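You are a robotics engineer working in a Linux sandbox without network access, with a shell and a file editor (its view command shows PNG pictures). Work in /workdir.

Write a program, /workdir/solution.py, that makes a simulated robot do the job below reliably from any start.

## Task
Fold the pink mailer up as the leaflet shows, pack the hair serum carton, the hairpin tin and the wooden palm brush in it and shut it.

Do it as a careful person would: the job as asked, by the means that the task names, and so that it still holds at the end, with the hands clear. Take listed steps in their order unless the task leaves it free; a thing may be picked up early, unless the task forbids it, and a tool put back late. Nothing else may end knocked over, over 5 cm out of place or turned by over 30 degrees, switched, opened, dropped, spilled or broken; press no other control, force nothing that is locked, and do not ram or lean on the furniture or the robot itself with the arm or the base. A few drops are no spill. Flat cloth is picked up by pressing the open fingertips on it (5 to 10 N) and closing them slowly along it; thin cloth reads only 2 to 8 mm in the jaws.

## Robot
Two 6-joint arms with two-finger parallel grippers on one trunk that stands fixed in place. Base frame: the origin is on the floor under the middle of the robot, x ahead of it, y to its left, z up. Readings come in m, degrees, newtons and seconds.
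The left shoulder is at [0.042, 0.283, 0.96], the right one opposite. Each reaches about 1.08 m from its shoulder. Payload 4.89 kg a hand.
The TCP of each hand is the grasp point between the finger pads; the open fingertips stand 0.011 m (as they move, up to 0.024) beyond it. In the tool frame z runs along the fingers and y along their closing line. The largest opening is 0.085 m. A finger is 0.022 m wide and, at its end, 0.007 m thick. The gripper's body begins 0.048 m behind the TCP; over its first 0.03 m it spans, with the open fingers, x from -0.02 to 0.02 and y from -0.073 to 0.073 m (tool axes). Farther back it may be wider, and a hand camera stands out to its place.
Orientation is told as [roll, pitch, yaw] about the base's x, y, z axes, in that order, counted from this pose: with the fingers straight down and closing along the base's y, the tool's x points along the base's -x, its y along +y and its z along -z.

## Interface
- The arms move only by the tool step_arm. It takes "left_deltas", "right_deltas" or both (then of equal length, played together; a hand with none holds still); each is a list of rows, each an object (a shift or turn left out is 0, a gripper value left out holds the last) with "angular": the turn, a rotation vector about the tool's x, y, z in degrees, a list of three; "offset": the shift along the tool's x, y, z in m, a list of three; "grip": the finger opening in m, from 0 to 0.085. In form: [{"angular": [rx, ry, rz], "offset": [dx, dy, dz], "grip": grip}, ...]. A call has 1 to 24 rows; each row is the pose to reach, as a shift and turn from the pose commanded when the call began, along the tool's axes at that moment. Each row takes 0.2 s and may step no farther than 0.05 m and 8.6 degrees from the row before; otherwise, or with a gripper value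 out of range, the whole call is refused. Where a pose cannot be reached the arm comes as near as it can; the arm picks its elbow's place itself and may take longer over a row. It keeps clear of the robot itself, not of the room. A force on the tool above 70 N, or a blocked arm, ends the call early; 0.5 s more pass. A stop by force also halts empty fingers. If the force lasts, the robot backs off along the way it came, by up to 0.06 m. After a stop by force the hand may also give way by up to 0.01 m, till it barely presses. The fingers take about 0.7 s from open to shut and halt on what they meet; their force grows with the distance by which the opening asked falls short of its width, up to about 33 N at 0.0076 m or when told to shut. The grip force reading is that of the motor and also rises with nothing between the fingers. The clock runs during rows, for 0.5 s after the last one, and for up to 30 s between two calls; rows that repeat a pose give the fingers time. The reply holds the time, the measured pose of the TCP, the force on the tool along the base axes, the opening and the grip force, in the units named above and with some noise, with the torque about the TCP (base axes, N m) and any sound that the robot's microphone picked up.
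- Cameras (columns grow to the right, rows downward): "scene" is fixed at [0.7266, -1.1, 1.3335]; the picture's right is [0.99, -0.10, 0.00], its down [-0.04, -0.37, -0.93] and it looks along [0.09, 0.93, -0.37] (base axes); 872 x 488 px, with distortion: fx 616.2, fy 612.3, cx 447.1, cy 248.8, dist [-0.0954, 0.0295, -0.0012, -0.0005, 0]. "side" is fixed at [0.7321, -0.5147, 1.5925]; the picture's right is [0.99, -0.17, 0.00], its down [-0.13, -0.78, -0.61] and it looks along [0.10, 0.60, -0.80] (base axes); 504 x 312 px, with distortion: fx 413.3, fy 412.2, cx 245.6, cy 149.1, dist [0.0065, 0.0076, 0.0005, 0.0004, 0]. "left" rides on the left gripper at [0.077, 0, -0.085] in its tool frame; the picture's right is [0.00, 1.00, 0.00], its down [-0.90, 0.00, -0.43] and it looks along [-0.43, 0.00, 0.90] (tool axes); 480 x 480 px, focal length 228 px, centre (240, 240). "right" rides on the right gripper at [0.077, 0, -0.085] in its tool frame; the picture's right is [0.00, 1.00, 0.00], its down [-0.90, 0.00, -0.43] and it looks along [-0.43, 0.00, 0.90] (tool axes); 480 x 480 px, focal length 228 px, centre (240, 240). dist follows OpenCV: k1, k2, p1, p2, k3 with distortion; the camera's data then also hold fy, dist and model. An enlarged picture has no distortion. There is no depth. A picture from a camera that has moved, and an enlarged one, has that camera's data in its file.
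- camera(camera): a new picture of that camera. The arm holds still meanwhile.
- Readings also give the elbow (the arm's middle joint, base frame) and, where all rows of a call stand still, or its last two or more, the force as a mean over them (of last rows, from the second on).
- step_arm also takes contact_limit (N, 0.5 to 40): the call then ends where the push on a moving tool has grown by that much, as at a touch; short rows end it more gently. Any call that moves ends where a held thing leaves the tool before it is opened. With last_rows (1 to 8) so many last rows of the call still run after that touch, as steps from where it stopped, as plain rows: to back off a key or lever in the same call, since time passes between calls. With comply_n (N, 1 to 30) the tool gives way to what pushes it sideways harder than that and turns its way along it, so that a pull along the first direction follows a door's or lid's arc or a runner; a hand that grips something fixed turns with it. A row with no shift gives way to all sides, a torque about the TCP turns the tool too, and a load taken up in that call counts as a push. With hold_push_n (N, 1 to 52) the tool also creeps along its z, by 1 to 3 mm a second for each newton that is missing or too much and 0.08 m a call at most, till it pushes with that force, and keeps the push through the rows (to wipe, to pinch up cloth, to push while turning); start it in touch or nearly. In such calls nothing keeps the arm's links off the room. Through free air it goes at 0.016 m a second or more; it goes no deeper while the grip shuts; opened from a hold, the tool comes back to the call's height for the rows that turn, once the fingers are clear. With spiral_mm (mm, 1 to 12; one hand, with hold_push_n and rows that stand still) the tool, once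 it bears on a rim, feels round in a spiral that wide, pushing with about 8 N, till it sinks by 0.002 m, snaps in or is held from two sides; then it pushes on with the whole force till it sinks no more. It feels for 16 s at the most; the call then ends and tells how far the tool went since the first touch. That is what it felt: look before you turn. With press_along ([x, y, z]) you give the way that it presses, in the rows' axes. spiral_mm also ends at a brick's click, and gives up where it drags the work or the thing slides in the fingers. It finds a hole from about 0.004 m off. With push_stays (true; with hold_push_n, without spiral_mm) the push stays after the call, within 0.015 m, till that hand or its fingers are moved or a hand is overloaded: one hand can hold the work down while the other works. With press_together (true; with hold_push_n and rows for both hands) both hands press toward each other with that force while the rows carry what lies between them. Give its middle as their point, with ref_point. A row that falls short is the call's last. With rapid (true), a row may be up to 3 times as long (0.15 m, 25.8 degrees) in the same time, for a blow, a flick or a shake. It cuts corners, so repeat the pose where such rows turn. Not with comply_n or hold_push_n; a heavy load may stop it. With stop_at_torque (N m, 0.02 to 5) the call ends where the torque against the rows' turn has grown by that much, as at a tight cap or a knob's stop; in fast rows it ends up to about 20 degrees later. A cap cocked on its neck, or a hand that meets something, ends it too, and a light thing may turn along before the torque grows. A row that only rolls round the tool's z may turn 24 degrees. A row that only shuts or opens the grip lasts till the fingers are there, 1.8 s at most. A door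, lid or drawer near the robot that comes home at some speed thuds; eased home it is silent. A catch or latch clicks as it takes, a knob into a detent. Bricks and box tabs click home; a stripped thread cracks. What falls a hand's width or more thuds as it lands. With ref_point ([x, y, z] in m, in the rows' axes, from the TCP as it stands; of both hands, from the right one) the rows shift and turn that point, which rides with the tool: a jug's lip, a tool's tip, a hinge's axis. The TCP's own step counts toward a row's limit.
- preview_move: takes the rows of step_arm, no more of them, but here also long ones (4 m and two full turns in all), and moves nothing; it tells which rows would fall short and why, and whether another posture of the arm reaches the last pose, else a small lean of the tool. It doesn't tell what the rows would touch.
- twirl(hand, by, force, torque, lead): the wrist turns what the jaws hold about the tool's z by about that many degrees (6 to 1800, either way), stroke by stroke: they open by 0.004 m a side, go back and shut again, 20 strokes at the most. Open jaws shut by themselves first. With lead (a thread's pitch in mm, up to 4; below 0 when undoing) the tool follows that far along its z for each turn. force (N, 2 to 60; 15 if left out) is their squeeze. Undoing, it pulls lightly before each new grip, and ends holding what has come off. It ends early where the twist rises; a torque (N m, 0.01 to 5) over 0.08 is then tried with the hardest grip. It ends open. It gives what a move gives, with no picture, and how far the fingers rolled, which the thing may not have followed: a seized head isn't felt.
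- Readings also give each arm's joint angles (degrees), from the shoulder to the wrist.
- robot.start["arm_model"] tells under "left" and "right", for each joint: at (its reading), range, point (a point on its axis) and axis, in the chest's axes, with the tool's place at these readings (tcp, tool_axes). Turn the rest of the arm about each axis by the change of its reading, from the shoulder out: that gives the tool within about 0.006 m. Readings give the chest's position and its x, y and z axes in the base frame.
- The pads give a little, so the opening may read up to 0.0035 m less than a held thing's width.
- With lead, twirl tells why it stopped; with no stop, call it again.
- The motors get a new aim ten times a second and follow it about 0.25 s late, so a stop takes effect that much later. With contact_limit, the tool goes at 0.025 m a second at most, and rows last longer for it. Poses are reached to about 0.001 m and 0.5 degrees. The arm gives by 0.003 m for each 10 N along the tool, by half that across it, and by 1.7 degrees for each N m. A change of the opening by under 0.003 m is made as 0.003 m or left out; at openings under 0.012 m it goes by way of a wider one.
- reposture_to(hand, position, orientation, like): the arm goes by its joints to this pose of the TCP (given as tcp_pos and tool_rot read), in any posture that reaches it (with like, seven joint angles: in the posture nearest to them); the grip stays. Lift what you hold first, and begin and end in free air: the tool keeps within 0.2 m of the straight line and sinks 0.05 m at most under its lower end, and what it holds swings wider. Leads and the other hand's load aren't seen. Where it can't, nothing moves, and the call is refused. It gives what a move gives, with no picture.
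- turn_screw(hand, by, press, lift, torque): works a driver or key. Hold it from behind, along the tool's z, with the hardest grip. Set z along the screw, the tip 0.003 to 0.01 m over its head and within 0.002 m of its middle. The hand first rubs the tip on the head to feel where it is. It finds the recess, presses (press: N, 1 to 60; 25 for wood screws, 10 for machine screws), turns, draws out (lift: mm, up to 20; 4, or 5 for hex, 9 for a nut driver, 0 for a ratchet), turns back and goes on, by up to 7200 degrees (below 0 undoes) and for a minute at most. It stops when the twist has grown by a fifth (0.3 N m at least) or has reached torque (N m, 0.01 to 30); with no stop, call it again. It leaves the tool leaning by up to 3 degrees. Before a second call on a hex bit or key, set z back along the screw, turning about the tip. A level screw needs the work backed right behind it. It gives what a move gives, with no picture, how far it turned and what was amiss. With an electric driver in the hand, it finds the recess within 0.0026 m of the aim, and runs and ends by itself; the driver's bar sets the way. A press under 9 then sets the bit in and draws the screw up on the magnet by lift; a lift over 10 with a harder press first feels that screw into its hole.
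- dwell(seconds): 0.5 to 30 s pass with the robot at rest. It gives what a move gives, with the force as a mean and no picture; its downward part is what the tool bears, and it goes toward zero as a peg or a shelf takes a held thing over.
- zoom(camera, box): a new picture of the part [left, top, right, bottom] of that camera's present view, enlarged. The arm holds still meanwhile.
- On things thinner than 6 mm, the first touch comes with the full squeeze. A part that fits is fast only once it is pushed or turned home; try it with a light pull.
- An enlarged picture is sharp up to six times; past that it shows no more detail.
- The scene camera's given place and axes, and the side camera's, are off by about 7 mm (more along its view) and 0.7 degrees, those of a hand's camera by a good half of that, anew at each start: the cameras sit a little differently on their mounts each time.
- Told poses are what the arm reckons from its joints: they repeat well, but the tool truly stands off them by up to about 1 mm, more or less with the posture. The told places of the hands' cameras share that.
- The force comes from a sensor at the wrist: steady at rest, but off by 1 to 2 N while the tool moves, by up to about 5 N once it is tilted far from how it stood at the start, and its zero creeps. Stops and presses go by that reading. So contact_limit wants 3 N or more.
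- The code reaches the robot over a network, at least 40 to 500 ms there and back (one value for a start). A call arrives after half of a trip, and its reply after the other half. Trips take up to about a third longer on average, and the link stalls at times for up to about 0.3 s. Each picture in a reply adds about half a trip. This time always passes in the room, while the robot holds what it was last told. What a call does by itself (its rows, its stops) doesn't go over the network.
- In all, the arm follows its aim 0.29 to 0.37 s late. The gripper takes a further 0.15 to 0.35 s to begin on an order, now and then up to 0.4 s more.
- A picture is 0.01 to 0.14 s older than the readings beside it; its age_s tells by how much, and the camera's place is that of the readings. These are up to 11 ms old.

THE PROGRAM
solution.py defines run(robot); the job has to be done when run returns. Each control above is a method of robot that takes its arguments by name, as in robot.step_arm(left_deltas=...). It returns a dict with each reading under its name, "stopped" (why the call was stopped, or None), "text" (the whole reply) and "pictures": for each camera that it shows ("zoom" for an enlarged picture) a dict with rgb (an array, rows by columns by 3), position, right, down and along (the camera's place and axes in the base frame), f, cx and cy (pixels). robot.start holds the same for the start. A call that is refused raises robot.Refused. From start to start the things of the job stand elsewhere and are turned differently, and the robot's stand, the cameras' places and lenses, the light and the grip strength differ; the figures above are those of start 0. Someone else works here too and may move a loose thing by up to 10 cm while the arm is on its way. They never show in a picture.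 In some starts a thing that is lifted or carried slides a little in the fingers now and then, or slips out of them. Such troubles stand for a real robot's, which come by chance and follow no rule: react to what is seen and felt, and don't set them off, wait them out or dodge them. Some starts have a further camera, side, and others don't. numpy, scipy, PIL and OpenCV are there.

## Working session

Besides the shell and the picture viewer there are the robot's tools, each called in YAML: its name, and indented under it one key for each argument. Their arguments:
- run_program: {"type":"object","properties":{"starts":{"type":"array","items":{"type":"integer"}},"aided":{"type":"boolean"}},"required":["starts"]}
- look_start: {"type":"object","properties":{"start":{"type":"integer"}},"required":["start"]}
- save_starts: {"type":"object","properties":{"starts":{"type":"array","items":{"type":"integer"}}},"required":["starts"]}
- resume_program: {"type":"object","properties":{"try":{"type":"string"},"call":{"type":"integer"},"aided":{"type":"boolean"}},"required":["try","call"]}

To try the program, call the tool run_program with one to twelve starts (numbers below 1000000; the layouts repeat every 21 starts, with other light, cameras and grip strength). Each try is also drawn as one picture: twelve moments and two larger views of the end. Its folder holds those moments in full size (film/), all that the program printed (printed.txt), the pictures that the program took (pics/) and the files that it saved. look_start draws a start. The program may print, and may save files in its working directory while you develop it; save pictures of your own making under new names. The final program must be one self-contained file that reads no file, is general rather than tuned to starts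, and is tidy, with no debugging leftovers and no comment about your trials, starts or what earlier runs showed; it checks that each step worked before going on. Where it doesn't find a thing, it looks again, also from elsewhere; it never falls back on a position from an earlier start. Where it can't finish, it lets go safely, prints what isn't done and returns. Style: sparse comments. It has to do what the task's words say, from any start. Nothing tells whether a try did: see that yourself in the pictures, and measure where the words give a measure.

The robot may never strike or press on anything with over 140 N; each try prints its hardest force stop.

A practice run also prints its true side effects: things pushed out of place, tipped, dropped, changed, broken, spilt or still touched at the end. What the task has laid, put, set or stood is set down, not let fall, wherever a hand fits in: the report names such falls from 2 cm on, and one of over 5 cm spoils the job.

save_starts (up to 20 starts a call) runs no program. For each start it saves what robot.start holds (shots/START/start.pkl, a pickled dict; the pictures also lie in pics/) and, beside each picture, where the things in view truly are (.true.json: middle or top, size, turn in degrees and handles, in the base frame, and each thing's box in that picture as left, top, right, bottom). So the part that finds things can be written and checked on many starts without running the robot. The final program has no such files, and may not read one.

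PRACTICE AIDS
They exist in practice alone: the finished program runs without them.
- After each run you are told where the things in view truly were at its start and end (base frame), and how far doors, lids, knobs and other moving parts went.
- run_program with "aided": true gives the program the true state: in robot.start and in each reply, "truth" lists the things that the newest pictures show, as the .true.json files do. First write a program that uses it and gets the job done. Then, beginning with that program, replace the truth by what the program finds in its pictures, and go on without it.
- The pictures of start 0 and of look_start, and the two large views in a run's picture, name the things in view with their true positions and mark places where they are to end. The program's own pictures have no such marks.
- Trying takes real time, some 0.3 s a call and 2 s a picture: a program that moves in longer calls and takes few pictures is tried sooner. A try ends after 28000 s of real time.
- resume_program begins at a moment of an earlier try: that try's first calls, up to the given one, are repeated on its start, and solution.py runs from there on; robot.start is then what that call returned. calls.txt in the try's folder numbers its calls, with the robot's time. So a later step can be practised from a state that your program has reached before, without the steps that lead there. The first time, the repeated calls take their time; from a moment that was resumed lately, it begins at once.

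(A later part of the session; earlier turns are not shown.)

run_program:
  starts: [103,109,110,111,112,113,114,115,116,117]
  aided: true

```text
start 103: the program ran to its end; ended at 857 s after 396 calls; force stops 0; side effects: none; picture: runs/060_start103/film.png
truly, at the start (base frame, m): pink mailer middle [0.757, 0.189, 0.741], turned -93.0 degrees; hair serum carton middle [0.81, -0.157, 0.757], turned -100.0 degrees; pink mailer inside top [0.761, 0.189, 0.743], turned -93.0 degrees; hairpin tin middle [0.726, -0.148, 0.756], turned -93.0 degrees; wooden palm brush middle [0.895, -0.165, 0.757], turned -90.0 degrees; pink mailer front wall middle [0.671, 0.193, 0.741], turned to 0.0 degrees (shut 90.0, open 0.0); pink mailer right front ear middle [0.666, 0.076, 0.741], turned to -0.0 degrees (shut 90.0, open 0.0); pink mailer left front ear middle [0.678, 0.311, 0.741], turned to -0.0 degrees (shut 90.0, open 0.0); goods board middle [0.81, -0.157, 0.744], turned -96.0 degrees; pink mailer right outer wall middle [0.75, 0.056, 0.741], turned to -0.0 degrees (shut 90.0, open 0.0); pink mailer left outer wall middle [0.764, 0.322, 0.741], turned to -0.0 degrees (shut 90.0, open 0.0); pink mailer right wall top middle [0.748, 0.018, 0.741], turned to -0.0 degrees (shut 90.0, open 0.0); pink mailer left wall top middle [0.766, 0.359, 0.741], turned to -0.0 degrees (shut 90.0, open 0.0); pink mailer right inner wall middle [0.746, -0.019, 0.741], turned to -0.0 degrees (shut 90.0, open 0.0); hair towel middle [0.989, -0.393, 0.758], its own corners [[0.944, -0.27, 0.744], [1.063, -0.308, 0.743], [1.13, -0.418, 0.743], [0.932, -0.479, 0.743]], 34% lying open; pink mailer back wall middle [0.843, 0.184, 0.741], turned to -0.0 degrees (shut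 90.0, open 0.0)
truly, at the end (base frame, m): pink mailer middle [0.731, 0.099, 0.741], turned -91.0 degrees; hair serum carton middle [0.732, 0.097, 0.752], turned -90.0 degrees; pink mailer inside top [0.735, 0.099, 0.743], turned -91.0 degrees; hairpin tin middle [0.731, 0.1, 0.769], turned -90.0 degrees; wooden palm brush middle [0.729, 0.101, 0.786], turned -93.0 degrees; pink mailer left wall top middle [0.732, 0.194, 0.81], turned to 92.2 degrees (shut 90.0, open 0.0); pink mailer left front ear middle [0.703, 0.194, 0.775], turned to 89.4 degrees (shut 90.0, open 0.0); pink mailer left outer wall middle [0.732, 0.197, 0.776], turned to 89.6 degrees (shut 90.0, open 0.0); pink mailer left lid wing middle [0.734, 0.184, 0.784], turned to 94.6 degrees (shut 90.0, open 0.0); pink mailer left inner wall middle [0.732, 0.19, 0.777], turned to 87.2 degrees (shut 90.0, open 0.0); pink mailer left back ear middle [0.76, 0.194, 0.774], turned to 89.5 degrees (shut 90.0, open 0.0); pink mailer right wall top middle [0.731, 0.004, 0.811], turned to 90.0 degrees (shut 90.0, open 0.0); goods board middle [0.81, -0.157, 0.744], turned -96.0 degrees; pink mailer right front ear middle [0.701, 0.004, 0.775], turned to 89.4 degrees (shut 90.0, open 0.0); pink mailer front wall middle [0.679, 0.099, 0.776], turned to 89.3 degrees (shut 90.0, open 0.0); pink mailer tuck flap middle [0.682, 0.099, 0.778], turned to 89.6 degrees (shut 90.0, open 0.0)
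truly, parts that move: pink mailer front wall turns from 90 (shut) to 0 (open) degrees: 0 at the start, 0 to 149.6 on the way, 89.3 at the end; pink mailer right front ear turns from 90 (shut) to 0 (open) degrees: -0 at the start, -38.4 to 159.5 on the way, 89.4 at the end; pink mailer left front ear turns from 90 (shut) to 0 (open) degrees: -0 at the start, -38.4 to 162.3 on the way, 89.4 at the end; pink mailer right outer wall turns from 90 (shut) to 0 (open) degrees: -0 at the start, -0.6 to 90.5 on the way, 89.6 at the end; pink mailer left outer wall turns from 90 (shut) to 0 (open) degrees: -0 at the start, -0.1 to 90.4 on the way, 89.6 at the end; pink mailer right wall top turns from 90 (shut) to 0 (open) degrees: -0 at the start, -0.4 to 94.5 on the way, 90 at the end; pink mailer left wall top turns from 90 (shut) to 0 (open) degrees: -0 at the start, -0 to 94.5 on the way, 92.2 at the end; pink mailer right inner wall turns from 90 (shut) to 0 (open) degrees: -0 at the start, -0.1 to 131.8 on the way, 89.4 at the end
The mailer is folded, packed and shut.

start 109: the program ran to its end; ended at 884 s after 380 calls; force stops 0; side effects: none; picture: runs/060_start109/film.png
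truly, at the start (base frame, m): pink mailer middle [0.782, 0.177, 0.741], turned -71.0 degrees; hair serum carton middle [0.843, -0.167, 0.757], turned -105.0 degrees; pink mailer inside top [0.786, 0.179, 0.743], turned -71.0 degrees; hairpin tin middle [0.76, -0.151, 0.756], turned -98.0 degrees; wooden palm brush middle [0.927, -0.184, 0.757], turned -95.0 degrees; pink mailer left front ear middle [0.664, 0.261, 0.741], turned to -0.0 degrees (shut 90.0, open 0.0); pink mailer left outer wall middle [0.739, 0.303, 0.741], turned to -0.0 degrees (shut 90.0, open 0.0); pink mailer front wall middle [0.701, 0.149, 0.741], turned to 0.0 degrees (shut 90.0, open 0.0); pink mailer left wall top middle [0.726, 0.339, 0.741], turned to -0.0 degrees (shut 90.0, open 0.0); pink mailer left inner wall middle [0.714, 0.374, 0.741], turned to -0.0 degrees (shut 90.0, open 0.0); pink mailer left back ear middle [0.824, 0.316, 0.741], turned to 0.0 degrees (shut 90.0, open 0.0); pink mailer back wall middle [0.863, 0.205, 0.741], turned to -0.0 degrees (shut 90.0, open 0.0); goods board middle [0.843, -0.167, 0.744], turned -101.0 degrees; pink mailer right front ear middle [0.74, 0.039, 0.741], turned to -0.0 degrees (shut 90.0, open 0.0); pink mailer right outer wall middle [0.825, 0.051, 0.741], turned to -0.0 degrees (shut 90.0, open 0.0); pink mailer left lid wing middle [0.906, 0.339, 0.741], turned to 0.0 degrees (shut 90.0, open 0.0)
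truly, at the end (base frame, m): pink mailer middle [0.729, 0.099, 0.741], turned -90.0 degrees; hair serum carton middle [0.731, 0.098, 0.752], turned -90.0 degrees; pink mailer inside top [0.733, 0.099, 0.743], turned -90.0 degrees; hairpin tin middle [0.729, 0.1, 0.769], turned -91.0 degrees; wooden palm brush middle [0.727, 0.101, 0.786], turned -93.0 degrees; pink mailer left wall top middle [0.73, 0.194, 0.811], turned to 89.4 degrees (shut 90.0, open 0.0); pink mailer left front ear middle [0.701, 0.194, 0.775], turned to 89.4 degrees (shut 90.0, open 0.0); pink mailer left outer wall middle [0.73, 0.197, 0.776], turned to 89.6 degrees (shut 90.0, open 0.0); pink mailer left inner wall middle [0.73, 0.19, 0.777], turned to 90.0 degrees (shut 90.0, open 0.0); pink mailer left lid wing middle [0.732, 0.184, 0.784], turned to 94.3 degrees (shut 90.0, open 0.0); pink mailer left back ear middle [0.758, 0.193, 0.774], turned to 89.5 degrees (shut 90.0, open 0.0); pink mailer right wall top middle [0.729, 0.003, 0.811], turned to 90.2 degrees (shut 90.0, open 0.0); pink mailer right front ear middle [0.699, 0.004, 0.775], turned to 89.5 degrees (shut 90.0, open 0.0); pink mailer front wall middle [0.677, 0.099, 0.776], turned to 89.4 degrees (shut 90.0, open 0.0); pink mailer tuck flap middle [0.68, 0.099, 0.777], turned to 89.3 degrees (shut 90.0, open 0.0); pink mailer lid middle [0.73, 0.099, 0.809], turned to 90.4 degrees (shut 90.0, open 0.0)
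truly, parts that move: pink mailer left front ear turns from 90 (shut) to 0 (open) degrees: -0 at the start, -49.1 to 159.2 on the way, 89.4 at the end; pink mailer left outer wall turns from 90 (shut) to 0 (open) degrees: -0 at the start, -0.1 to 90.4 on the way, 89.6 at the end; pink mailer front wall turns from 90 (shut) to 0 (open) degrees: 0 at the start, 0 to 152.4 on the way, 89.4 at the end; pink mailer left wall top turns from 90 (shut) to 0 (open) degrees: -0 at the start, -0.1 to 92.6 on the way, 89.4 at the end; pink mailer left inner wall turns from 90 (shut) to 0 (open) degrees: -0 at the start, -0 to 134.3 on the way, 90 at the end; pink mailer left back ear turns from 90 (shut) to 0 (open) degrees: 0 at the start, -51.3 to 147.7 on the way, 89.5 at the end; pink mailer back wall turns from 90 (shut) to 0 (open) degrees: -0 at the start, -0 to 153 on the way, 91 at the end; pink mailer right front ear turns from 90 (shut) to 0 (open) degrees: -0 at the start, -49.1 to 159.2 on the way, 89.5 at the end
The mailer is folded, packed and shut.

start 110: the program ran to its end; ended at 1040 s after 399 calls; force stops 1, the hardest at 70 N; side effects: none; picture: runs/060_start110/film.png
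truly, at the start (base frame, m): pink mailer middle [0.743, 0.19, 0.741], turned -75.0 degrees; hair serum carton middle [0.782, -0.166, 0.757], turned -102.0 degrees; pink mailer inside top [0.747, 0.191, 0.743], turned -75.0 degrees; hairpin tin middle [0.698, -0.155, 0.756], turned -95.0 degrees; wooden palm brush middle [0.866, -0.177, 0.757], turned -92.0 degrees; goods board middle [0.782, -0.166, 0.744], turned -98.0 degrees; pink mailer left front ear middle [0.63, 0.281, 0.741], turned to -0.0 degrees (shut 90.0, open 0.0); pink mailer front wall middle [0.66, 0.167, 0.741], turned to -0.0 degrees (shut 90.0, open 0.0); pink mailer left outer wall middle [0.708, 0.318, 0.741], turned to -0.0 degrees (shut 90.0, open 0.0); pink mailer right front ear middle [0.692, 0.054, 0.741], turned to -0.0 degrees (shut 90.0, open 0.0); pink mailer left wall top middle [0.698, 0.355, 0.741], turned to -0.0 degrees (shut 90.0, open 0.0); pink mailer right inner wall middle [0.798, -0.01, 0.741], turned to -0.0 degrees (shut 90.0, open 0.0); pink mailer left inner wall middle [0.688, 0.391, 0.741], turned to -0.0 degrees (shut 90.0, open 0.0); pink mailer right wall top middle [0.788, 0.025, 0.741], turned to -0.0 degrees (shut 90.0, open 0.0); pink mailer left back ear middle [0.793, 0.326, 0.741], turned to 0.0 degrees (shut 90.0, open 0.0); pink mailer right outer wall middle [0.778, 0.062, 0.741], turned to -0.0 degrees (shut 90.0, open 0.0)
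truly, at the end (base frame, m): pink mailer middle [0.731, 0.099, 0.741], turned -90.0 degrees; hair serum carton middle [0.732, 0.098, 0.752], turned -89.0 degrees; pink mailer inside top [0.735, 0.099, 0.743], turned -90.0 degrees; hairpin tin middle [0.73, 0.101, 0.769], turned -90.0 degrees; wooden palm brush middle [0.727, 0.1, 0.786], turned -91.0 degrees; pink mailer left wall top middle [0.73, 0.194, 0.81], turned to 91.4 degrees (shut 90.0, open 0.0); pink mailer left front ear middle [0.701, 0.194, 0.775], turned to 89.4 degrees (shut 90.0, open 0.0); pink mailer left outer wall middle [0.73, 0.198, 0.776], turned to 89.6 degrees (shut 90.0, open 0.0); pink mailer left inner wall middle [0.73, 0.191, 0.777], turned to 88.0 degrees (shut 90.0, open 0.0); pink mailer left lid wing middle [0.732, 0.184, 0.784], turned to 95.0 degrees (shut 90.0, open 0.0); goods board middle [0.782, -0.166, 0.744], turned -98.0 degrees; pink mailer left back ear middle [0.758, 0.195, 0.774], turned to 89.5 degrees (shut 90.0, open 0.0); pink mailer right wall top middle [0.731, 0.004, 0.811], turned to 82.8 degrees (shut 90.0, open 0.0); pink mailer right front ear middle [0.702, 0.004, 0.775], turned to 89.5 degrees (shut 90.0, open 0.0); pink mailer front wall middle [0.679, 0.099, 0.776], turned to 89.3 degrees (shut 90.0, open 0.0); pink mailer tuck flap middle [0.682, 0.099, 0.776], turned to 89.0 degrees (shut 90.0, open 0.0)
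truly, parts that move: pink mailer left front ear turns from 90 (shut) to 0 (open) degrees: -0 at the start, -46.6 to 158.8 on the way, 89.4 at the end; pink mailer front wall turns from 90 (shut) to 0 (open) degrees: -0 at the start, -0 to 151.6 on the way, 89.3 at the end; pink mailer left outer wall turns from 90 (shut) to 0 (open) degrees: -0 at the start, -0.1 to 90.4 on the way, 89.6 at the end; pink mailer right front ear turns from 90 (shut) to 0 (open) degrees: -0 at the start, -46.6 to 156.4 on the way, 89.5 at the end; pink mailer left wall top turns from 90 (shut) to 0 (open) degrees: -0 at the start, -0.7 to 94.6 on the way, 91.4 at the end; pink mailer right inner wall turns from 90 (shut) to 0 (open) degrees: -0 at the start, -0.1 to 134.7 on the way, 96.6 at the end; pink mailer left inner wall turns from 90 (shut) to 0 (open) degrees: -0 at the start, -0.1 to 134.3 on the way, 88 at the end; pink mailer right wall top turns from 90 (shut) to 0 (open) degrees: -0 at the start, -0.1 to 87.6 on the way, 82.8 at the end
Setback: the right arm stopped: stopped in row 3 (left hand): the force on the tool passed its limit at 70 N (the readings are from after the stop); the commanded pose is now the measured one
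The mailer is folded, packed and shut.

start 111: the program ran to its end; ended at 851 s after 392 calls; force stops 0; side effects: none; picture: runs/060_start111/film.png
truly, at the start (base frame, m): pink mailer middle [0.77, 0.209, 0.741], turned -87.0 degrees; hair serum carton middle [0.812, -0.161, 0.757], turned -76.0 degrees; pink mailer inside top [0.774, 0.209, 0.743], turned -87.0 degrees; hairpin tin middle [0.732, -0.187, 0.756], turned -69.0 degrees; wooden palm brush middle [0.893, -0.135, 0.757], turned -66.0 degrees; pink mailer front wall middle [0.684, 0.205, 0.741], turned to 0.0 degrees (shut 90.0, open 0.0); pink mailer left front ear middle [0.679, 0.322, 0.741], turned to -0.0 degrees (shut 90.0, open 0.0); pink mailer left outer wall middle [0.763, 0.342, 0.741], turned to -0.0 degrees (shut 90.0, open 0.0); pink mailer left wall top middle [0.761, 0.38, 0.741], turned to -0.0 degrees (shut 90.0, open 0.0); pink mailer right front ear middle [0.691, 0.087, 0.741], turned to -0.0 degrees (shut 90.0, open 0.0); pink mailer back wall middle [0.856, 0.214, 0.741], turned to -0.0 degrees (shut 90.0, open 0.0); pink mailer left inner wall middle [0.759, 0.417, 0.741], turned to -0.0 degrees (shut 90.0, open 0.0); pink mailer left back ear middle [0.848, 0.331, 0.741], turned to 0.0 degrees (shut 90.0, open 0.0); pink mailer right outer wall middle [0.777, 0.076, 0.741], turned to -0.0 degrees (shut 90.0, open 0.0); pink mailer right wall top middle [0.778, 0.038, 0.741], turned to -0.0 degrees (shut 90.0, open 0.0); pink mailer right back ear middle [0.86, 0.096, 0.741], turned to 0.0 degrees (shut 90.0, open 0.0)
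truly, at the end (base frame, m): pink mailer middle [0.728, 0.099, 0.741], turned -91.0 degrees; hair serum carton middle [0.73, 0.097, 0.752], turned -91.0 degrees; pink mailer inside top [0.732, 0.099, 0.743], turned -91.0 degrees; hairpin tin middle [0.728, 0.1, 0.769], turned -91.0 degrees; wooden palm brush middle [0.724, 0.099, 0.786], turned -90.0 degrees; pink mailer left wall top middle [0.73, 0.194, 0.811], turned to 90.4 degrees (shut 90.0, open 0.0); pink mailer left front ear middle [0.701, 0.194, 0.775], turned to 89.4 degrees (shut 90.0, open 0.0); pink mailer left outer wall middle [0.73, 0.197, 0.776], turned to 89.6 degrees (shut 90.0, open 0.0); pink mailer left inner wall middle [0.73, 0.19, 0.777], turned to 89.0 degrees (shut 90.0, open 0.0); pink mailer left lid wing middle [0.732, 0.184, 0.784], turned to 94.2 degrees (shut 90.0, open 0.0); pink mailer left back ear middle [0.759, 0.193, 0.774], turned to 89.5 degrees (shut 90.0, open 0.0); pink mailer right wall top middle [0.727, 0.003, 0.811], turned to 90.1 degrees (shut 90.0, open 0.0); pink mailer right front ear middle [0.697, 0.004, 0.775], turned to 89.4 degrees (shut 90.0, open 0.0); goods board middle [0.812, -0.161, 0.744], turned -72.0 degrees; pink mailer front wall middle [0.677, 0.1, 0.776], turned to 89.3 degrees (shut 90.0, open 0.0); pink mailer tuck flap middle [0.68, 0.1, 0.777], turned to 89.3 degrees (shut 90.0, open 0.0)
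truly, parts that move: pink mailer front wall turns from 90 (shut) to 0 (open) degrees: 0 at the start, 0 to 150.1 on the way, 89.3 at the end; pink mailer left front ear turns from 90 (shut) to 0 (open) degrees: -0 at the start, -40.3 to 156.1 on the way, 89.4 at the end; pink mailer left outer wall turns from 90 (shut) to 0 (open) degrees: -0 at the start, -0 to 90.4 on the way, 89.6 at the end; pink mailer left wall top turns from 90 (shut) to 0 (open) degrees: -0 at the start, -0 to 94.8 on the way, 90.4 at the end; pink mailer right front ear turns from 90 (shut) to 0 (open) degrees: -0 at the start, -40.3 to 158.3 on the way, 89.4 at the end; pink mailer back wall turns from 90 (shut) to 0 (open) degrees: -0 at the start, -0 to 154 on the way, 91 at the end; pink mailer left inner wall turns from 90 (shut) to 0 (open) degrees: -0 at the start, -0 to 132.9 on the way, 89 at the end; pink mailer left back ear turns from 90 (shut) to 0 (open) degrees: 0 at the start, -54.8 to 150.3 on the way, 89.5 at the end
The mailer is folded, packed and shut.

start 112: the program ran to its end; ended at 825 s after 385 calls; force stops 0; side effects: none; picture: runs/060_start112/film.png
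truly, at the start (base frame, m): pink mailer middle [0.748, 0.16, 0.741], turned -75.0 degrees; hair serum carton middle [0.796, -0.182, 0.757], turned -102.0 degrees; pink mailer inside top [0.752, 0.161, 0.743], turned -75.0 degrees; hairpin tin middle [0.712, -0.17, 0.756], turned -95.0 degrees; wooden palm brush middle [0.88, -0.194, 0.757], turned -92.0 degrees; pink mailer left outer wall middle [0.714, 0.289, 0.741], turned to -0.0 degrees (shut 90.0, open 0.0); pink mailer left wall top middle [0.704, 0.325, 0.741], turned to -0.0 degrees (shut 90.0, open 0.0); pink mailer left inner wall middle [0.695, 0.361, 0.741], turned to -0.0 degrees (shut 90.0, open 0.0); pink mailer left front ear middle [0.636, 0.252, 0.741], turned to -0.0 degrees (shut 90.0, open 0.0); pink mailer left back ear middle [0.8, 0.296, 0.741], turned to 0.0 degrees (shut 90.0, open 0.0); pink mailer front wall middle [0.665, 0.138, 0.741], turned to 0.0 degrees (shut 90.0, open 0.0); pink mailer back wall middle [0.832, 0.182, 0.741], turned to -0.0 degrees (shut 90.0, open 0.0); pink mailer left lid wing middle [0.884, 0.313, 0.741], turned to 0.0 degrees (shut 90.0, open 0.0); pink mailer lid middle [0.913, 0.204, 0.741], turned to -0.0 degrees (shut 90.0, open 0.0); goods board middle [0.796, -0.182, 0.744], turned -98.0 degrees; pink mailer right front ear middle [0.697, 0.025, 0.741], turned to -0.0 degrees (shut 90.0, open 0.0)
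truly, at the end (base frame, m): pink mailer middle [0.731, 0.099, 0.741], turned -90.0 degrees; hair serum carton middle [0.732, 0.097, 0.752], turned -90.0 degrees; pink mailer inside top [0.735, 0.099, 0.743], turned -90.0 degrees; hairpin tin middle [0.73, 0.1, 0.769], turned -90.0 degrees; wooden palm brush middle [0.726, 0.1, 0.786], turned -93.0 degrees; pink mailer left wall top middle [0.731, 0.194, 0.81], turned to 91.8 degrees (shut 90.0, open 0.0); pink mailer left front ear middle [0.702, 0.194, 0.775], turned to 89.4 degrees (shut 90.0, open 0.0); pink mailer left outer wall middle [0.731, 0.198, 0.776], turned to 89.6 degrees (shut 90.0, open 0.0); pink mailer left inner wall middle [0.731, 0.19, 0.777], turned to 87.6 degrees (shut 90.0, open 0.0); pink mailer left lid wing middle [0.733, 0.184, 0.784], turned to 94.6 degrees (shut 90.0, open 0.0); pink mailer left back ear middle [0.759, 0.194, 0.774], turned to 89.5 degrees (shut 90.0, open 0.0); goods board middle [0.796, -0.182, 0.744], turned -98.0 degrees; pink mailer right wall top middle [0.73, 0.004, 0.81], turned to 90.6 degrees (shut 90.0, open 0.0); pink mailer right front ear middle [0.701, 0.004, 0.775], turned to 89.4 degrees (shut 90.0, open 0.0); pink mailer front wall middle [0.679, 0.099, 0.776], turned to 89.3 degrees (shut 90.0, open 0.0); pink mailer tuck flap middle [0.682, 0.099, 0.777], turned to 89.3 degrees (shut 90.0, open 0.0)
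truly, parts that move: pink mailer left outer wall turns from 90 (shut) to 0 (open) degrees: -0 at the start, -0.1 to 90.4 on the way, 89.6 at the end; pink mailer left wall top turns from 90 (shut) to 0 (open) degrees: -0 at the start, -0.4 to 94.8 on the way, 91.8 at the end; pink mailer left inner wall turns from 90 (shut) to 0 (open) degrees: -0 at the start, -0.1 to 131 on the way, 87.6 at the end; pink mailer left front ear turns from 90 (shut) to 0 (open) degrees: -0 at the start, -48.6 to 160.3 on the way, 89.4 at the end; pink mailer left back ear turns from 90 (shut) to 0 (open) degrees: 0 at the start, -54.2 to 149.1 on the way, 89.5 at the end; pink mailer front wall turns from 90 (shut) to 0 (open) degrees: 0 at the start, 0 to 152.2 on the way, 89.3 at the end; pink mailer back wall turns from 90 (shut) to 0 (open) degrees: -0 at the start, -0 to 153.8 on the way, 91 at the end; pink mailer left lid wing turns from 90 (shut) to 0 (open) degrees: 0 at the start, 0 to 159.4 on the way, 94.6 at the end
The mailer is folded, packed and shut.

start 113: the program ran to its end; ended at 885 s after 383 calls; force stops 0; side effects: none; picture: runs/060_start113/film.png
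truly, at the start (base frame, m): pink mailer middle [0.76, 0.191, 0.741], turned -92.0 degrees; hair serum carton middle [0.783, -0.191, 0.757], turned -98.0 degrees; pink mailer inside top [0.764, 0.191, 0.743], turned -92.0 degrees; hairpin tin middle [0.698, -0.185, 0.756], turned -91.0 degrees; wooden palm brush middle [0.867, -0.198, 0.757], turned -88.0 degrees; pink mailer front wall middle [0.675, 0.195, 0.741], turned to 0.0 degrees (shut 90.0, open 0.0); pink mailer left front ear middle [0.681, 0.313, 0.741], turned to -0.0 degrees (shut 90.0, open 0.0); goods board middle [0.783, -0.191, 0.744], turned -94.0 degrees; pink mailer right front ear middle [0.671, 0.077, 0.741], turned to -0.0 degrees (shut 90.0, open 0.0); pink mailer left outer wall middle [0.766, 0.324, 0.741], turned to -0.0 degrees (shut 90.0, open 0.0); pink mailer left wall top middle [0.768, 0.362, 0.741], turned to -0.0 degrees (shut 90.0, open 0.0); pink mailer right inner wall middle [0.751, -0.016, 0.741], turned to -0.0 degrees (shut 90.0, open 0.0); pink mailer left inner wall middle [0.769, 0.399, 0.741], turned to -0.0 degrees (shut 90.0, open 0.0); pink mailer right outer wall middle [0.755, 0.059, 0.741], turned to -0.0 degrees (shut 90.0, open 0.0); pink mailer right wall top middle [0.753, 0.021, 0.741], turned to -0.0 degrees (shut 90.0, open 0.0); pink mailer back wall middle [0.846, 0.188, 0.741], turned to -0.0 degrees (shut 90.0, open 0.0)
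truly, at the end (base frame, m): pink mailer middle [0.728, 0.099, 0.741], turned -91.0 degrees; hair serum carton middle [0.729, 0.1, 0.752], turned -91.0 degrees; pink mailer inside top [0.732, 0.099, 0.743], turned -91.0 degrees; hairpin tin middle [0.728, 0.103, 0.769], turned -91.0 degrees; wooden palm brush middle [0.725, 0.102, 0.786], turned -90.0 degrees; pink mailer left wall top middle [0.73, 0.195, 0.81], turned to 91.8 degrees (shut 90.0, open 0.0); pink mailer left front ear middle [0.7, 0.195, 0.775], turned to 89.5 degrees (shut 90.0, open 0.0); pink mailer left outer wall middle [0.73, 0.198, 0.776], turned to 89.6 degrees (shut 90.0, open 0.0); pink mailer left inner wall middle [0.729, 0.191, 0.777], turned to 87.6 degrees (shut 90.0, open 0.0); pink mailer left lid wing middle [0.731, 0.184, 0.784], turned to 94.9 degrees (shut 90.0, open 0.0); goods board middle [0.783, -0.191, 0.744], turned -94.0 degrees; pink mailer left back ear middle [0.758, 0.194, 0.774], turned to 89.5 degrees (shut 90.0, open 0.0); pink mailer right wall top middle [0.727, 0.004, 0.811], turned to 90.2 degrees (shut 90.0, open 0.0); pink mailer right front ear middle [0.698, 0.005, 0.775], turned to 89.4 degrees (shut 90.0, open 0.0); pink mailer front wall middle [0.676, 0.1, 0.776], turned to 89.3 degrees (shut 90.0, open 0.0); pink mailer tuck flap middle [0.679, 0.1, 0.777], turned to 89.4 degrees (shut 90.0, open 0.0)
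truly, parts that move: pink mailer front wall turns from 90 (shut) to 0 (open) degrees: 0 at the start, 0 to 152.7 on the way, 89.3 at the end; pink mailer left front ear turns from 90 (shut) to 0 (open) degrees: -0 at the start, -50 to 159.7 on the way, 89.5 at the end; pink mailer right front ear turns from 90 (shut) to 0 (open) degrees: -0 at the start, -50 to 159.6 on the way, 89.4 at the end; pink mailer left outer wall turns from 90 (shut) to 0 (open) degrees: -0 at the start, -0.1 to 90.4 on the way, 89.6 at the end; pink mailer left wall top turns from 90 (shut) to 0 (open) degrees: -0 at the start, -0 to 94.8 on the way, 91.8 at the end; pink mailer right inner wall turns from 90 (shut) to 0 (open) degrees: -0 at the start, -0 to 134 on the way, 89.2 at the end; pink mailer left inner wall turns from 90 (shut) to 0 (open) degrees: -0 at the start, -0 to 133.6 on the way, 87.6 at the end; pink mailer right outer wall turns from 90 (shut) to 0 (open) degrees: -0 at the start, -0.6 to 90.5 on the way, 89.6 at the end
The mailer is folded, packed and shut.

start 114: the program ran to its end; ended at 813 s after 379 calls; force stops 0; side effects: none; picture: runs/060_start114/film.png
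truly, at the start (base frame, m): pink mailer middle [0.776, 0.173, 0.741], turned -99.0 degrees; hair serum carton middle [0.838, -0.153, 0.757], turned -85.0 degrees; pink mailer inside top [0.78, 0.172, 0.743], turned -99.0 degrees; hairpin tin middle [0.754, -0.167, 0.756], turned -78.0 degrees; wooden palm brush middle [0.922, -0.14, 0.757], turned -75.0 degrees; pink mailer left front ear middle [0.712, 0.302, 0.741], turned to -0.0 degrees (shut 90.0, open 0.0); pink mailer left outer wall middle [0.798, 0.304, 0.741], turned to -0.0 degrees (shut 90.0, open 0.0); pink mailer front wall middle [0.691, 0.187, 0.741], turned to 0.0 degrees (shut 90.0, open 0.0); pink mailer left wall top middle [0.804, 0.341, 0.741], turned to -0.0 degrees (shut 90.0, open 0.0); pink mailer left inner wall middle [0.81, 0.378, 0.741], turned to -0.0 degrees (shut 90.0, open 0.0); pink mailer left back ear middle [0.878, 0.275, 0.741], turned to 0.0 degrees (shut 90.0, open 0.0); pink mailer back wall middle [0.861, 0.158, 0.741], turned to -0.0 degrees (shut 90.0, open 0.0); pink mailer right front ear middle [0.673, 0.07, 0.741], turned to -0.0 degrees (shut 90.0, open 0.0); pink mailer right inner wall middle [0.742, -0.032, 0.741], turned to -0.0 degrees (shut 90.0, open 0.0); pink mailer right outer wall middle [0.754, 0.041, 0.741], turned to -0.0 degrees (shut 90.0, open 0.0); goods board middle [0.838, -0.153, 0.744], turned -81.0 degrees
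truly, at the end (base frame, m): pink mailer middle [0.729, 0.098, 0.741], turned -90.0 degrees; hair serum carton middle [0.73, 0.096, 0.752], turned -90.0 degrees; pink mailer inside top [0.733, 0.098, 0.743], turned -90.0 degrees; hairpin tin middle [0.727, 0.099, 0.769], turned -91.0 degrees; wooden palm brush middle [0.724, 0.099, 0.786], turned -92.0 degrees; pink mailer left wall top middle [0.73, 0.193, 0.81], turned to 90.8 degrees (shut 90.0, open 0.0); pink mailer left front ear middle [0.701, 0.193, 0.775], turned to 89.4 degrees (shut 90.0, open 0.0); pink mailer left outer wall middle [0.73, 0.196, 0.776], turned to 89.6 degrees (shut 90.0, open 0.0); pink mailer left inner wall middle [0.73, 0.189, 0.777], turned to 88.6 degrees (shut 90.0, open 0.0); pink mailer left lid wing middle [0.731, 0.182, 0.784], turned to 96.2 degrees (shut 90.0, open 0.0); pink mailer left back ear middle [0.758, 0.193, 0.774], turned to 89.5 degrees (shut 90.0, open 0.0); pink mailer right wall top middle [0.729, 0.003, 0.811], turned to 90.4 degrees (shut 90.0, open 0.0); pink mailer right front ear middle [0.7, 0.003, 0.775], turned to 89.4 degrees (shut 90.0, open 0.0); pink mailer front wall middle [0.677, 0.098, 0.776], turned to 89.3 degrees (shut 90.0, open 0.0); pink mailer tuck flap middle [0.68, 0.098, 0.777], turned to 89.3 degrees (shut 90.0, open 0.0); pink mailer lid middle [0.73, 0.098, 0.809], turned to 90.4 degrees (shut 90.0, open 0.0)
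truly, parts that move: pink mailer left front ear turns from 90 (shut) to 0 (open) degrees: -0 at the start, -56.2 to 159.6 on the way, 89.4 at the end; pink mailer left outer wall turns from 90 (shut) to 0 (open) degrees: -0 at the start, -0.1 to 90.5 on the way, 89.6 at the end; pink mailer front wall turns from 90 (shut) to 0 (open) degrees: 0 at the start, 0 to 154.4 on the way, 89.3 at the end; pink mailer left wall top turns from 90 (shut) to 0 (open) degrees: -0 at the start, -0 to 94.9 on the way, 90.8 at the end; pink mailer left inner wall turns from 90 (shut) to 0 (open) degrees: -0 at the start, -0 to 132.3 on the way, 88.6 at the end; pink mailer left back ear turns from 90 (shut) to 0 (open) degrees: 0 at the start, -55.9 to 147.3 on the way, 89.5 at the end; pink mailer back wall turns from 90 (shut) to 0 (open) degrees: -0 at the start, -0 to 154.4 on the way, 91.1 at the end; pink mailer right front ear turns from 90 (shut) to 0 (open) degrees: -0 at the start, -56.2 to 157.9 on the way, 89.4 at the end
The mailer is folded, packed and shut.

start 115: the program ran to its end; ended at 922 s after 392 calls; force stops 0; side effects: none; picture: runs/060_start115/film.png
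truly, at the start (base frame, m): pink mailer middle [0.757, 0.129, 0.741], turned -117.0 degrees; hair serum carton middle [0.811, -0.168, 0.757], turned -92.0 degrees; pink mailer inside top [0.76, 0.128, 0.743], turned -117.0 degrees; hairpin tin middle [0.726, -0.171, 0.756], turned -85.0 degrees; wooden palm brush middle [0.895, -0.165, 0.757], turned -82.0 degrees; pink mailer left front ear middle [0.734, 0.272, 0.741], turned to -0.0 degrees (shut 90.0, open 0.0); pink mailer front wall middle [0.68, 0.168, 0.741], turned to 0.0 degrees (shut 90.0, open 0.0); pink mailer right inner wall middle [0.664, -0.056, 0.741], turned to -0.0 degrees (shut 90.0, open 0.0); goods board middle [0.811, -0.168, 0.744], turned -88.0 degrees; pink mailer left outer wall middle [0.816, 0.248, 0.741], turned to -0.0 degrees (shut 90.0, open 0.0); pink mailer right wall top middle [0.68, -0.023, 0.741], turned to -0.0 degrees (shut 90.0, open 0.0); pink mailer left wall top middle [0.833, 0.282, 0.741], turned to -0.0 degrees (shut 90.0, open 0.0); pink mailer left inner wall middle [0.85, 0.315, 0.741], turned to -0.0 degrees (shut 90.0, open 0.0); pink mailer right outer wall middle [0.697, 0.01, 0.741], turned to -0.0 degrees (shut 90.0, open 0.0); pink mailer right front ear middle [0.629, 0.062, 0.741], turned to -0.0 degrees (shut 90.0, open 0.0); pink mailer right back ear middle [0.78, -0.014, 0.741], turned to 0.0 degrees (shut 90.0, open 0.0)
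truly, at the end (base frame, m): pink mailer middle [0.73, 0.099, 0.741], turned -90.0 degrees; hair serum carton middle [0.731, 0.098, 0.752], turned -91.0 degrees; pink mailer inside top [0.734, 0.099, 0.743], turned -90.0 degrees; hairpin tin middle [0.73, 0.101, 0.769], turned -90.0 degrees; wooden palm brush middle [0.727, 0.1, 0.786], turned -91.0 degrees; pink mailer left wall top middle [0.73, 0.194, 0.81], turned to 91.6 degrees (shut 90.0, open 0.0); pink mailer left front ear middle [0.701, 0.195, 0.775], turned to 89.4 degrees (shut 90.0, open 0.0); pink mailer left outer wall middle [0.73, 0.198, 0.776], turned to 89.6 degrees (shut 90.0, open 0.0); pink mailer left inner wall middle [0.73, 0.191, 0.777], turned to 87.8 degrees (shut 90.0, open 0.0); pink mailer left lid wing middle [0.732, 0.184, 0.784], turned to 94.7 degrees (shut 90.0, open 0.0); pink mailer left back ear middle [0.758, 0.194, 0.774], turned to 89.5 degrees (shut 90.0, open 0.0); pink mailer right wall top middle [0.729, 0.004, 0.811], turned to 76.2 degrees (shut 90.0, open 0.0); goods board middle [0.811, -0.168, 0.744], turned -88.0 degrees; pink mailer right front ear middle [0.7, 0.004, 0.775], turned to 89.5 degrees (shut 90.0, open 0.0); pink mailer front wall middle [0.678, 0.1, 0.776], turned to 89.3 degrees (shut 90.0, open 0.0); pink mailer tuck flap middle [0.681, 0.1, 0.777], turned to 89.3 degrees (shut 90.0, open 0.0)
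truly, parts that move: pink mailer left front ear turns from 90 (shut) to 0 (open) degrees: -0 at the start, -59.6 to 158.1 on the way, 89.4 at the end; pink mailer front wall turns from 90 (shut) to 0 (open) degrees: 0 at the start, 0 to 155.5 on the way, 89.3 at the end; pink mailer right inner wall turns from 90 (shut) to 0 (open) degrees: -0 at the start, -0 to 133.6 on the way, 103.1 at the end; pink mailer left outer wall turns from 90 (shut) to 0 (open) degrees: -0 at the start, -0.1 to 90.4 on the way, 89.6 at the end; pink mailer right wall top turns from 90 (shut) to 0 (open) degrees: -0 at the start, -0.6 to 81.7 on the way, 76.2 at the end; pink mailer left wall top turns from 90 (shut) to 0 (open) degrees: -0 at the start, -0.4 to 94.7 on the way, 91.6 at the end; pink mailer left inner wall turns from 90 (shut) to 0 (open) degrees: -0 at the start, -0 to 135 on the way, 87.8 at the end; pink mailer right outer wall turns from 90 (shut) to 0 (open) degrees: -0 at the start, -0.6 to 90.4 on the way, 89.7 at the end
The mailer is folded, packed and shut.

start 116: the program ran to its end; ended at 866 s after 380 calls; force stops 0; side effects: none; picture: runs/060_start116/film.png
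truly, at the start (base frame, m): pink mailer middle [0.779, 0.146, 0.741], turned -58.0 degrees; hair serum carton middle [0.809, -0.179, 0.757], turned -88.0 degrees; pink mailer inside top [0.782, 0.148, 0.743], turned -58.0 degrees; hairpin tin middle [0.724, -0.188, 0.756], turned -81.0 degrees; wooden palm brush middle [0.893, -0.169, 0.757], turned -78.0 degrees; goods board middle [0.809, -0.179, 0.744], turned -84.0 degrees; pink mailer left front ear middle [0.644, 0.201, 0.741], turned to -0.0 degrees (shut 90.0, open 0.0); pink mailer left outer wall middle [0.708, 0.259, 0.741], turned to -0.0 degrees (shut 90.0, open 0.0); pink mailer left wall top middle [0.688, 0.291, 0.741], turned to -0.0 degrees (shut 90.0, open 0.0); pink mailer left inner wall middle [0.668, 0.322, 0.741], turned to -0.0 degrees (shut 90.0, open 0.0); pink mailer left back ear middle [0.787, 0.291, 0.741], turned to 0.0 degrees (shut 90.0, open 0.0); pink mailer front wall middle [0.706, 0.101, 0.741], turned to 0.0 degrees (shut 90.0, open 0.0); pink mailer back wall middle [0.852, 0.192, 0.741], turned to -0.0 degrees (shut 90.0, open 0.0); pink mailer left lid wing middle [0.863, 0.332, 0.741], turned to 0.0 degrees (shut 90.0, open 0.0); pink mailer right front ear middle [0.77, 0.002, 0.741], turned to -0.0 degrees (shut 90.0, open 0.0); hair towel middle [0.989, -0.393, 0.758], its own corners [[0.944, -0.27, 0.744], [1.063, -0.308, 0.743], [1.13, -0.418, 0.743], [0.932, -0.479, 0.743]], 34% lying open
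truly, at the end (base frame, m): pink mailer middle [0.729, 0.099, 0.741], turned -91.0 degrees; hair serum carton middle [0.73, 0.097, 0.752], turned -90.0 degrees; pink mailer inside top [0.733, 0.099, 0.743], turned -91.0 degrees; hairpin tin middle [0.728, 0.1, 0.769], turned -91.0 degrees; wooden palm brush middle [0.726, 0.099, 0.786], turned -90.0 degrees; pink mailer left wall top middle [0.73, 0.194, 0.81], turned to 91.3 degrees (shut 90.0, open 0.0); pink mailer left front ear middle [0.701, 0.194, 0.775], turned to 89.4 degrees (shut 90.0, open 0.0); pink mailer left outer wall middle [0.73, 0.197, 0.776], turned to 89.6 degrees (shut 90.0, open 0.0); pink mailer left inner wall middle [0.73, 0.19, 0.777], turned to 88.1 degrees (shut 90.0, open 0.0); pink mailer left lid wing middle [0.731, 0.184, 0.784], turned to 94.5 degrees (shut 90.0, open 0.0); pink mailer left back ear middle [0.758, 0.194, 0.774], turned to 89.5 degrees (shut 90.0, open 0.0); goods board middle [0.809, -0.179, 0.744], turned -84.0 degrees; pink mailer right wall top middle [0.728, 0.004, 0.81], turned to 90.7 degrees (shut 90.0, open 0.0); pink mailer right front ear middle [0.699, 0.004, 0.775], turned to 89.4 degrees (shut 90.0, open 0.0); pink mailer front wall middle [0.677, 0.099, 0.776], turned to 89.3 degrees (shut 90.0, open 0.0); pink mailer tuck flap middle [0.68, 0.099, 0.777], turned to 89.1 degrees (shut 90.0, open 0.0)
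truly, parts that move: pink mailer left front ear turns from 90 (shut) to 0 (open) degrees: -0 at the start, -52 to 158.9 on the way, 89.4 at the end; pink mailer left outer wall turns from 90 (shut) to 0 (open) degrees: -0 at the start, -0.1 to 90.4 on the way, 89.6 at the end; pink mailer left wall top turns from 90 (shut) to 0 (open) degrees: -0 at the start, -0 to 94.8 on the way, 91.3 at the end; pink mailer left inner wall turns from 90 (shut) to 0 (open) degrees: -0 at the start, -0 to 133.8 on the way, 88.1 at the end; pink mailer left back ear turns from 90 (shut) to 0 (open) degrees: 0 at the start, -49.4 to 148.6 on the way, 89.5 at the end; pink mailer front wall turns from 90 (shut) to 0 (open) degrees: 0 at the start, 0 to 153.2 on the way, 89.3 at the end; pink mailer back wall turns from 90 (shut) to 0 (open) degrees: -0 at the start, -0 to 152.5 on the way, 91 at the end; pink mailer left lid wing turns from 90 (shut) to 0 (open) degrees: 0 at the start, 0 to 159.9 on the way, 94.5 at the end
The mailer is folded, packed and shut.

start 117: the program ran to its end; ended at 842 s after 384 calls; force stops 0; side effects: none; picture: runs/060_start117/film.png
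truly, at the start (base frame, m): pink mailer middle [0.768, 0.215, 0.741], turned -103.0 degrees; hair serum carton middle [0.837, -0.184, 0.757], turned -91.0 degrees; pink mailer inside top [0.772, 0.214, 0.743], turned -103.0 degrees; hairpin tin middle [0.752, -0.188, 0.756], turned -84.0 degrees; wooden palm brush middle [0.922, -0.18, 0.757], turned -81.0 degrees; pink mailer front wall middle [0.684, 0.233, 0.741], turned to 0.0 degrees (shut 90.0, open 0.0); pink mailer left front ear middle [0.711, 0.348, 0.741], turned to -0.0 degrees (shut 90.0, open 0.0); pink mailer right front ear middle [0.659, 0.118, 0.741], turned to -0.0 degrees (shut 90.0, open 0.0); pink mailer left outer wall middle [0.797, 0.345, 0.741], turned to -0.0 degrees (shut 90.0, open 0.0); pink mailer right outer wall middle [0.739, 0.085, 0.741], turned to -0.0 degrees (shut 90.0, open 0.0); pink mailer left wall top middle [0.805, 0.382, 0.741], turned to -0.0 degrees (shut 90.0, open 0.0); pink mailer right wall top middle [0.73, 0.048, 0.741], turned to -0.0 degrees (shut 90.0, open 0.0); pink mailer left inner wall middle [0.813, 0.418, 0.741], turned to -0.0 degrees (shut 90.0, open 0.0); pink mailer back wall middle [0.852, 0.196, 0.741], turned to -0.0 degrees (shut 90.0, open 0.0); pink mailer left back ear middle [0.876, 0.311, 0.741], turned to 0.0 degrees (shut 90.0, open 0.0); pink mailer right inner wall middle [0.722, 0.012, 0.741], turned to -0.0 degrees (shut 90.0, open 0.0)
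truly, at the end (base frame, m): pink mailer middle [0.731, 0.1, 0.741], turned -90.0 degrees; hair serum carton middle [0.732, 0.099, 0.752], turned -90.0 degrees; pink mailer inside top [0.735, 0.1, 0.743], turned -90.0 degrees; hairpin tin middle [0.731, 0.101, 0.769], turned -90.0 degrees; wooden palm brush middle [0.729, 0.101, 0.786], turned -89.0 degrees; pink mailer left wall top middle [0.732, 0.196, 0.81], turned to 93.7 degrees (shut 90.0, open 0.0); pink mailer left front ear middle [0.702, 0.196, 0.775], turned to 89.5 degrees (shut 90.0, open 0.0); pink mailer left outer wall middle [0.732, 0.199, 0.776], turned to 89.6 degrees (shut 90.0, open 0.0); pink mailer left inner wall middle [0.731, 0.192, 0.776], turned to 85.7 degrees (shut 90.0, open 0.0); pink mailer left lid wing middle [0.733, 0.185, 0.783], turned to 94.7 degrees (shut 90.0, open 0.0); pink mailer left back ear middle [0.76, 0.195, 0.774], turned to 89.5 degrees (shut 90.0, open 0.0); pink mailer right wall top middle [0.731, 0.005, 0.81], turned to 90.6 degrees (shut 90.0, open 0.0); pink mailer front wall middle [0.679, 0.101, 0.776], turned to 89.3 degrees (shut 90.0, open 0.0); pink mailer tuck flap middle [0.682, 0.101, 0.776], turned to 88.6 degrees (shut 90.0, open 0.0); pink mailer right front ear middle [0.702, 0.005, 0.775], turned to 89.4 degrees (shut 90.0, open 0.0); pink mailer lid middle [0.731, 0.1, 0.809], turned to 91.1 degrees (shut 90.0, open 0.0)
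truly, parts that move: pink mailer front wall turns from 90 (shut) to 0 (open) degrees: 0 at the start, 0 to 151.7 on the way, 89.3 at the end; pink mailer left front ear turns from 90 (shut) to 0 (open) degrees: -0 at the start, -46.4 to 161.7 on the way, 89.5 at the end; pink mailer right front ear turns from 90 (shut) to 0 (open) degrees: -0 at the start, -46.4 to 158.8 on the way, 89.4 at the end; pink mailer left outer wall turns from 90 (shut) to 0 (open) degrees: -0 at the start, -0.1 to 90.5 on the way, 89.6 at the end; pink mailer right outer wall turns from 90 (shut) to 0 (open) degrees: -0 at the start, -0.6 to 90.5 on the way, 89.6 at the end; pink mailer left wall top turns from 90 (shut) to 0 (open) degrees: -0 at the start, -0.2 to 94.8 on the way, 93.7 at the end; pink mailer right wall top turns from 90 (shut) to 0 (open) degrees: -0 at the start, -0.3 to 94.8 on the way, 90.6 at the end; pink mailer left inner wall turns from 90 (shut) to 0 (open) degrees: -0 at the start, -0 to 133.5 on the way, 85.7 at the end
The mailer is folded, packed and shut.
```

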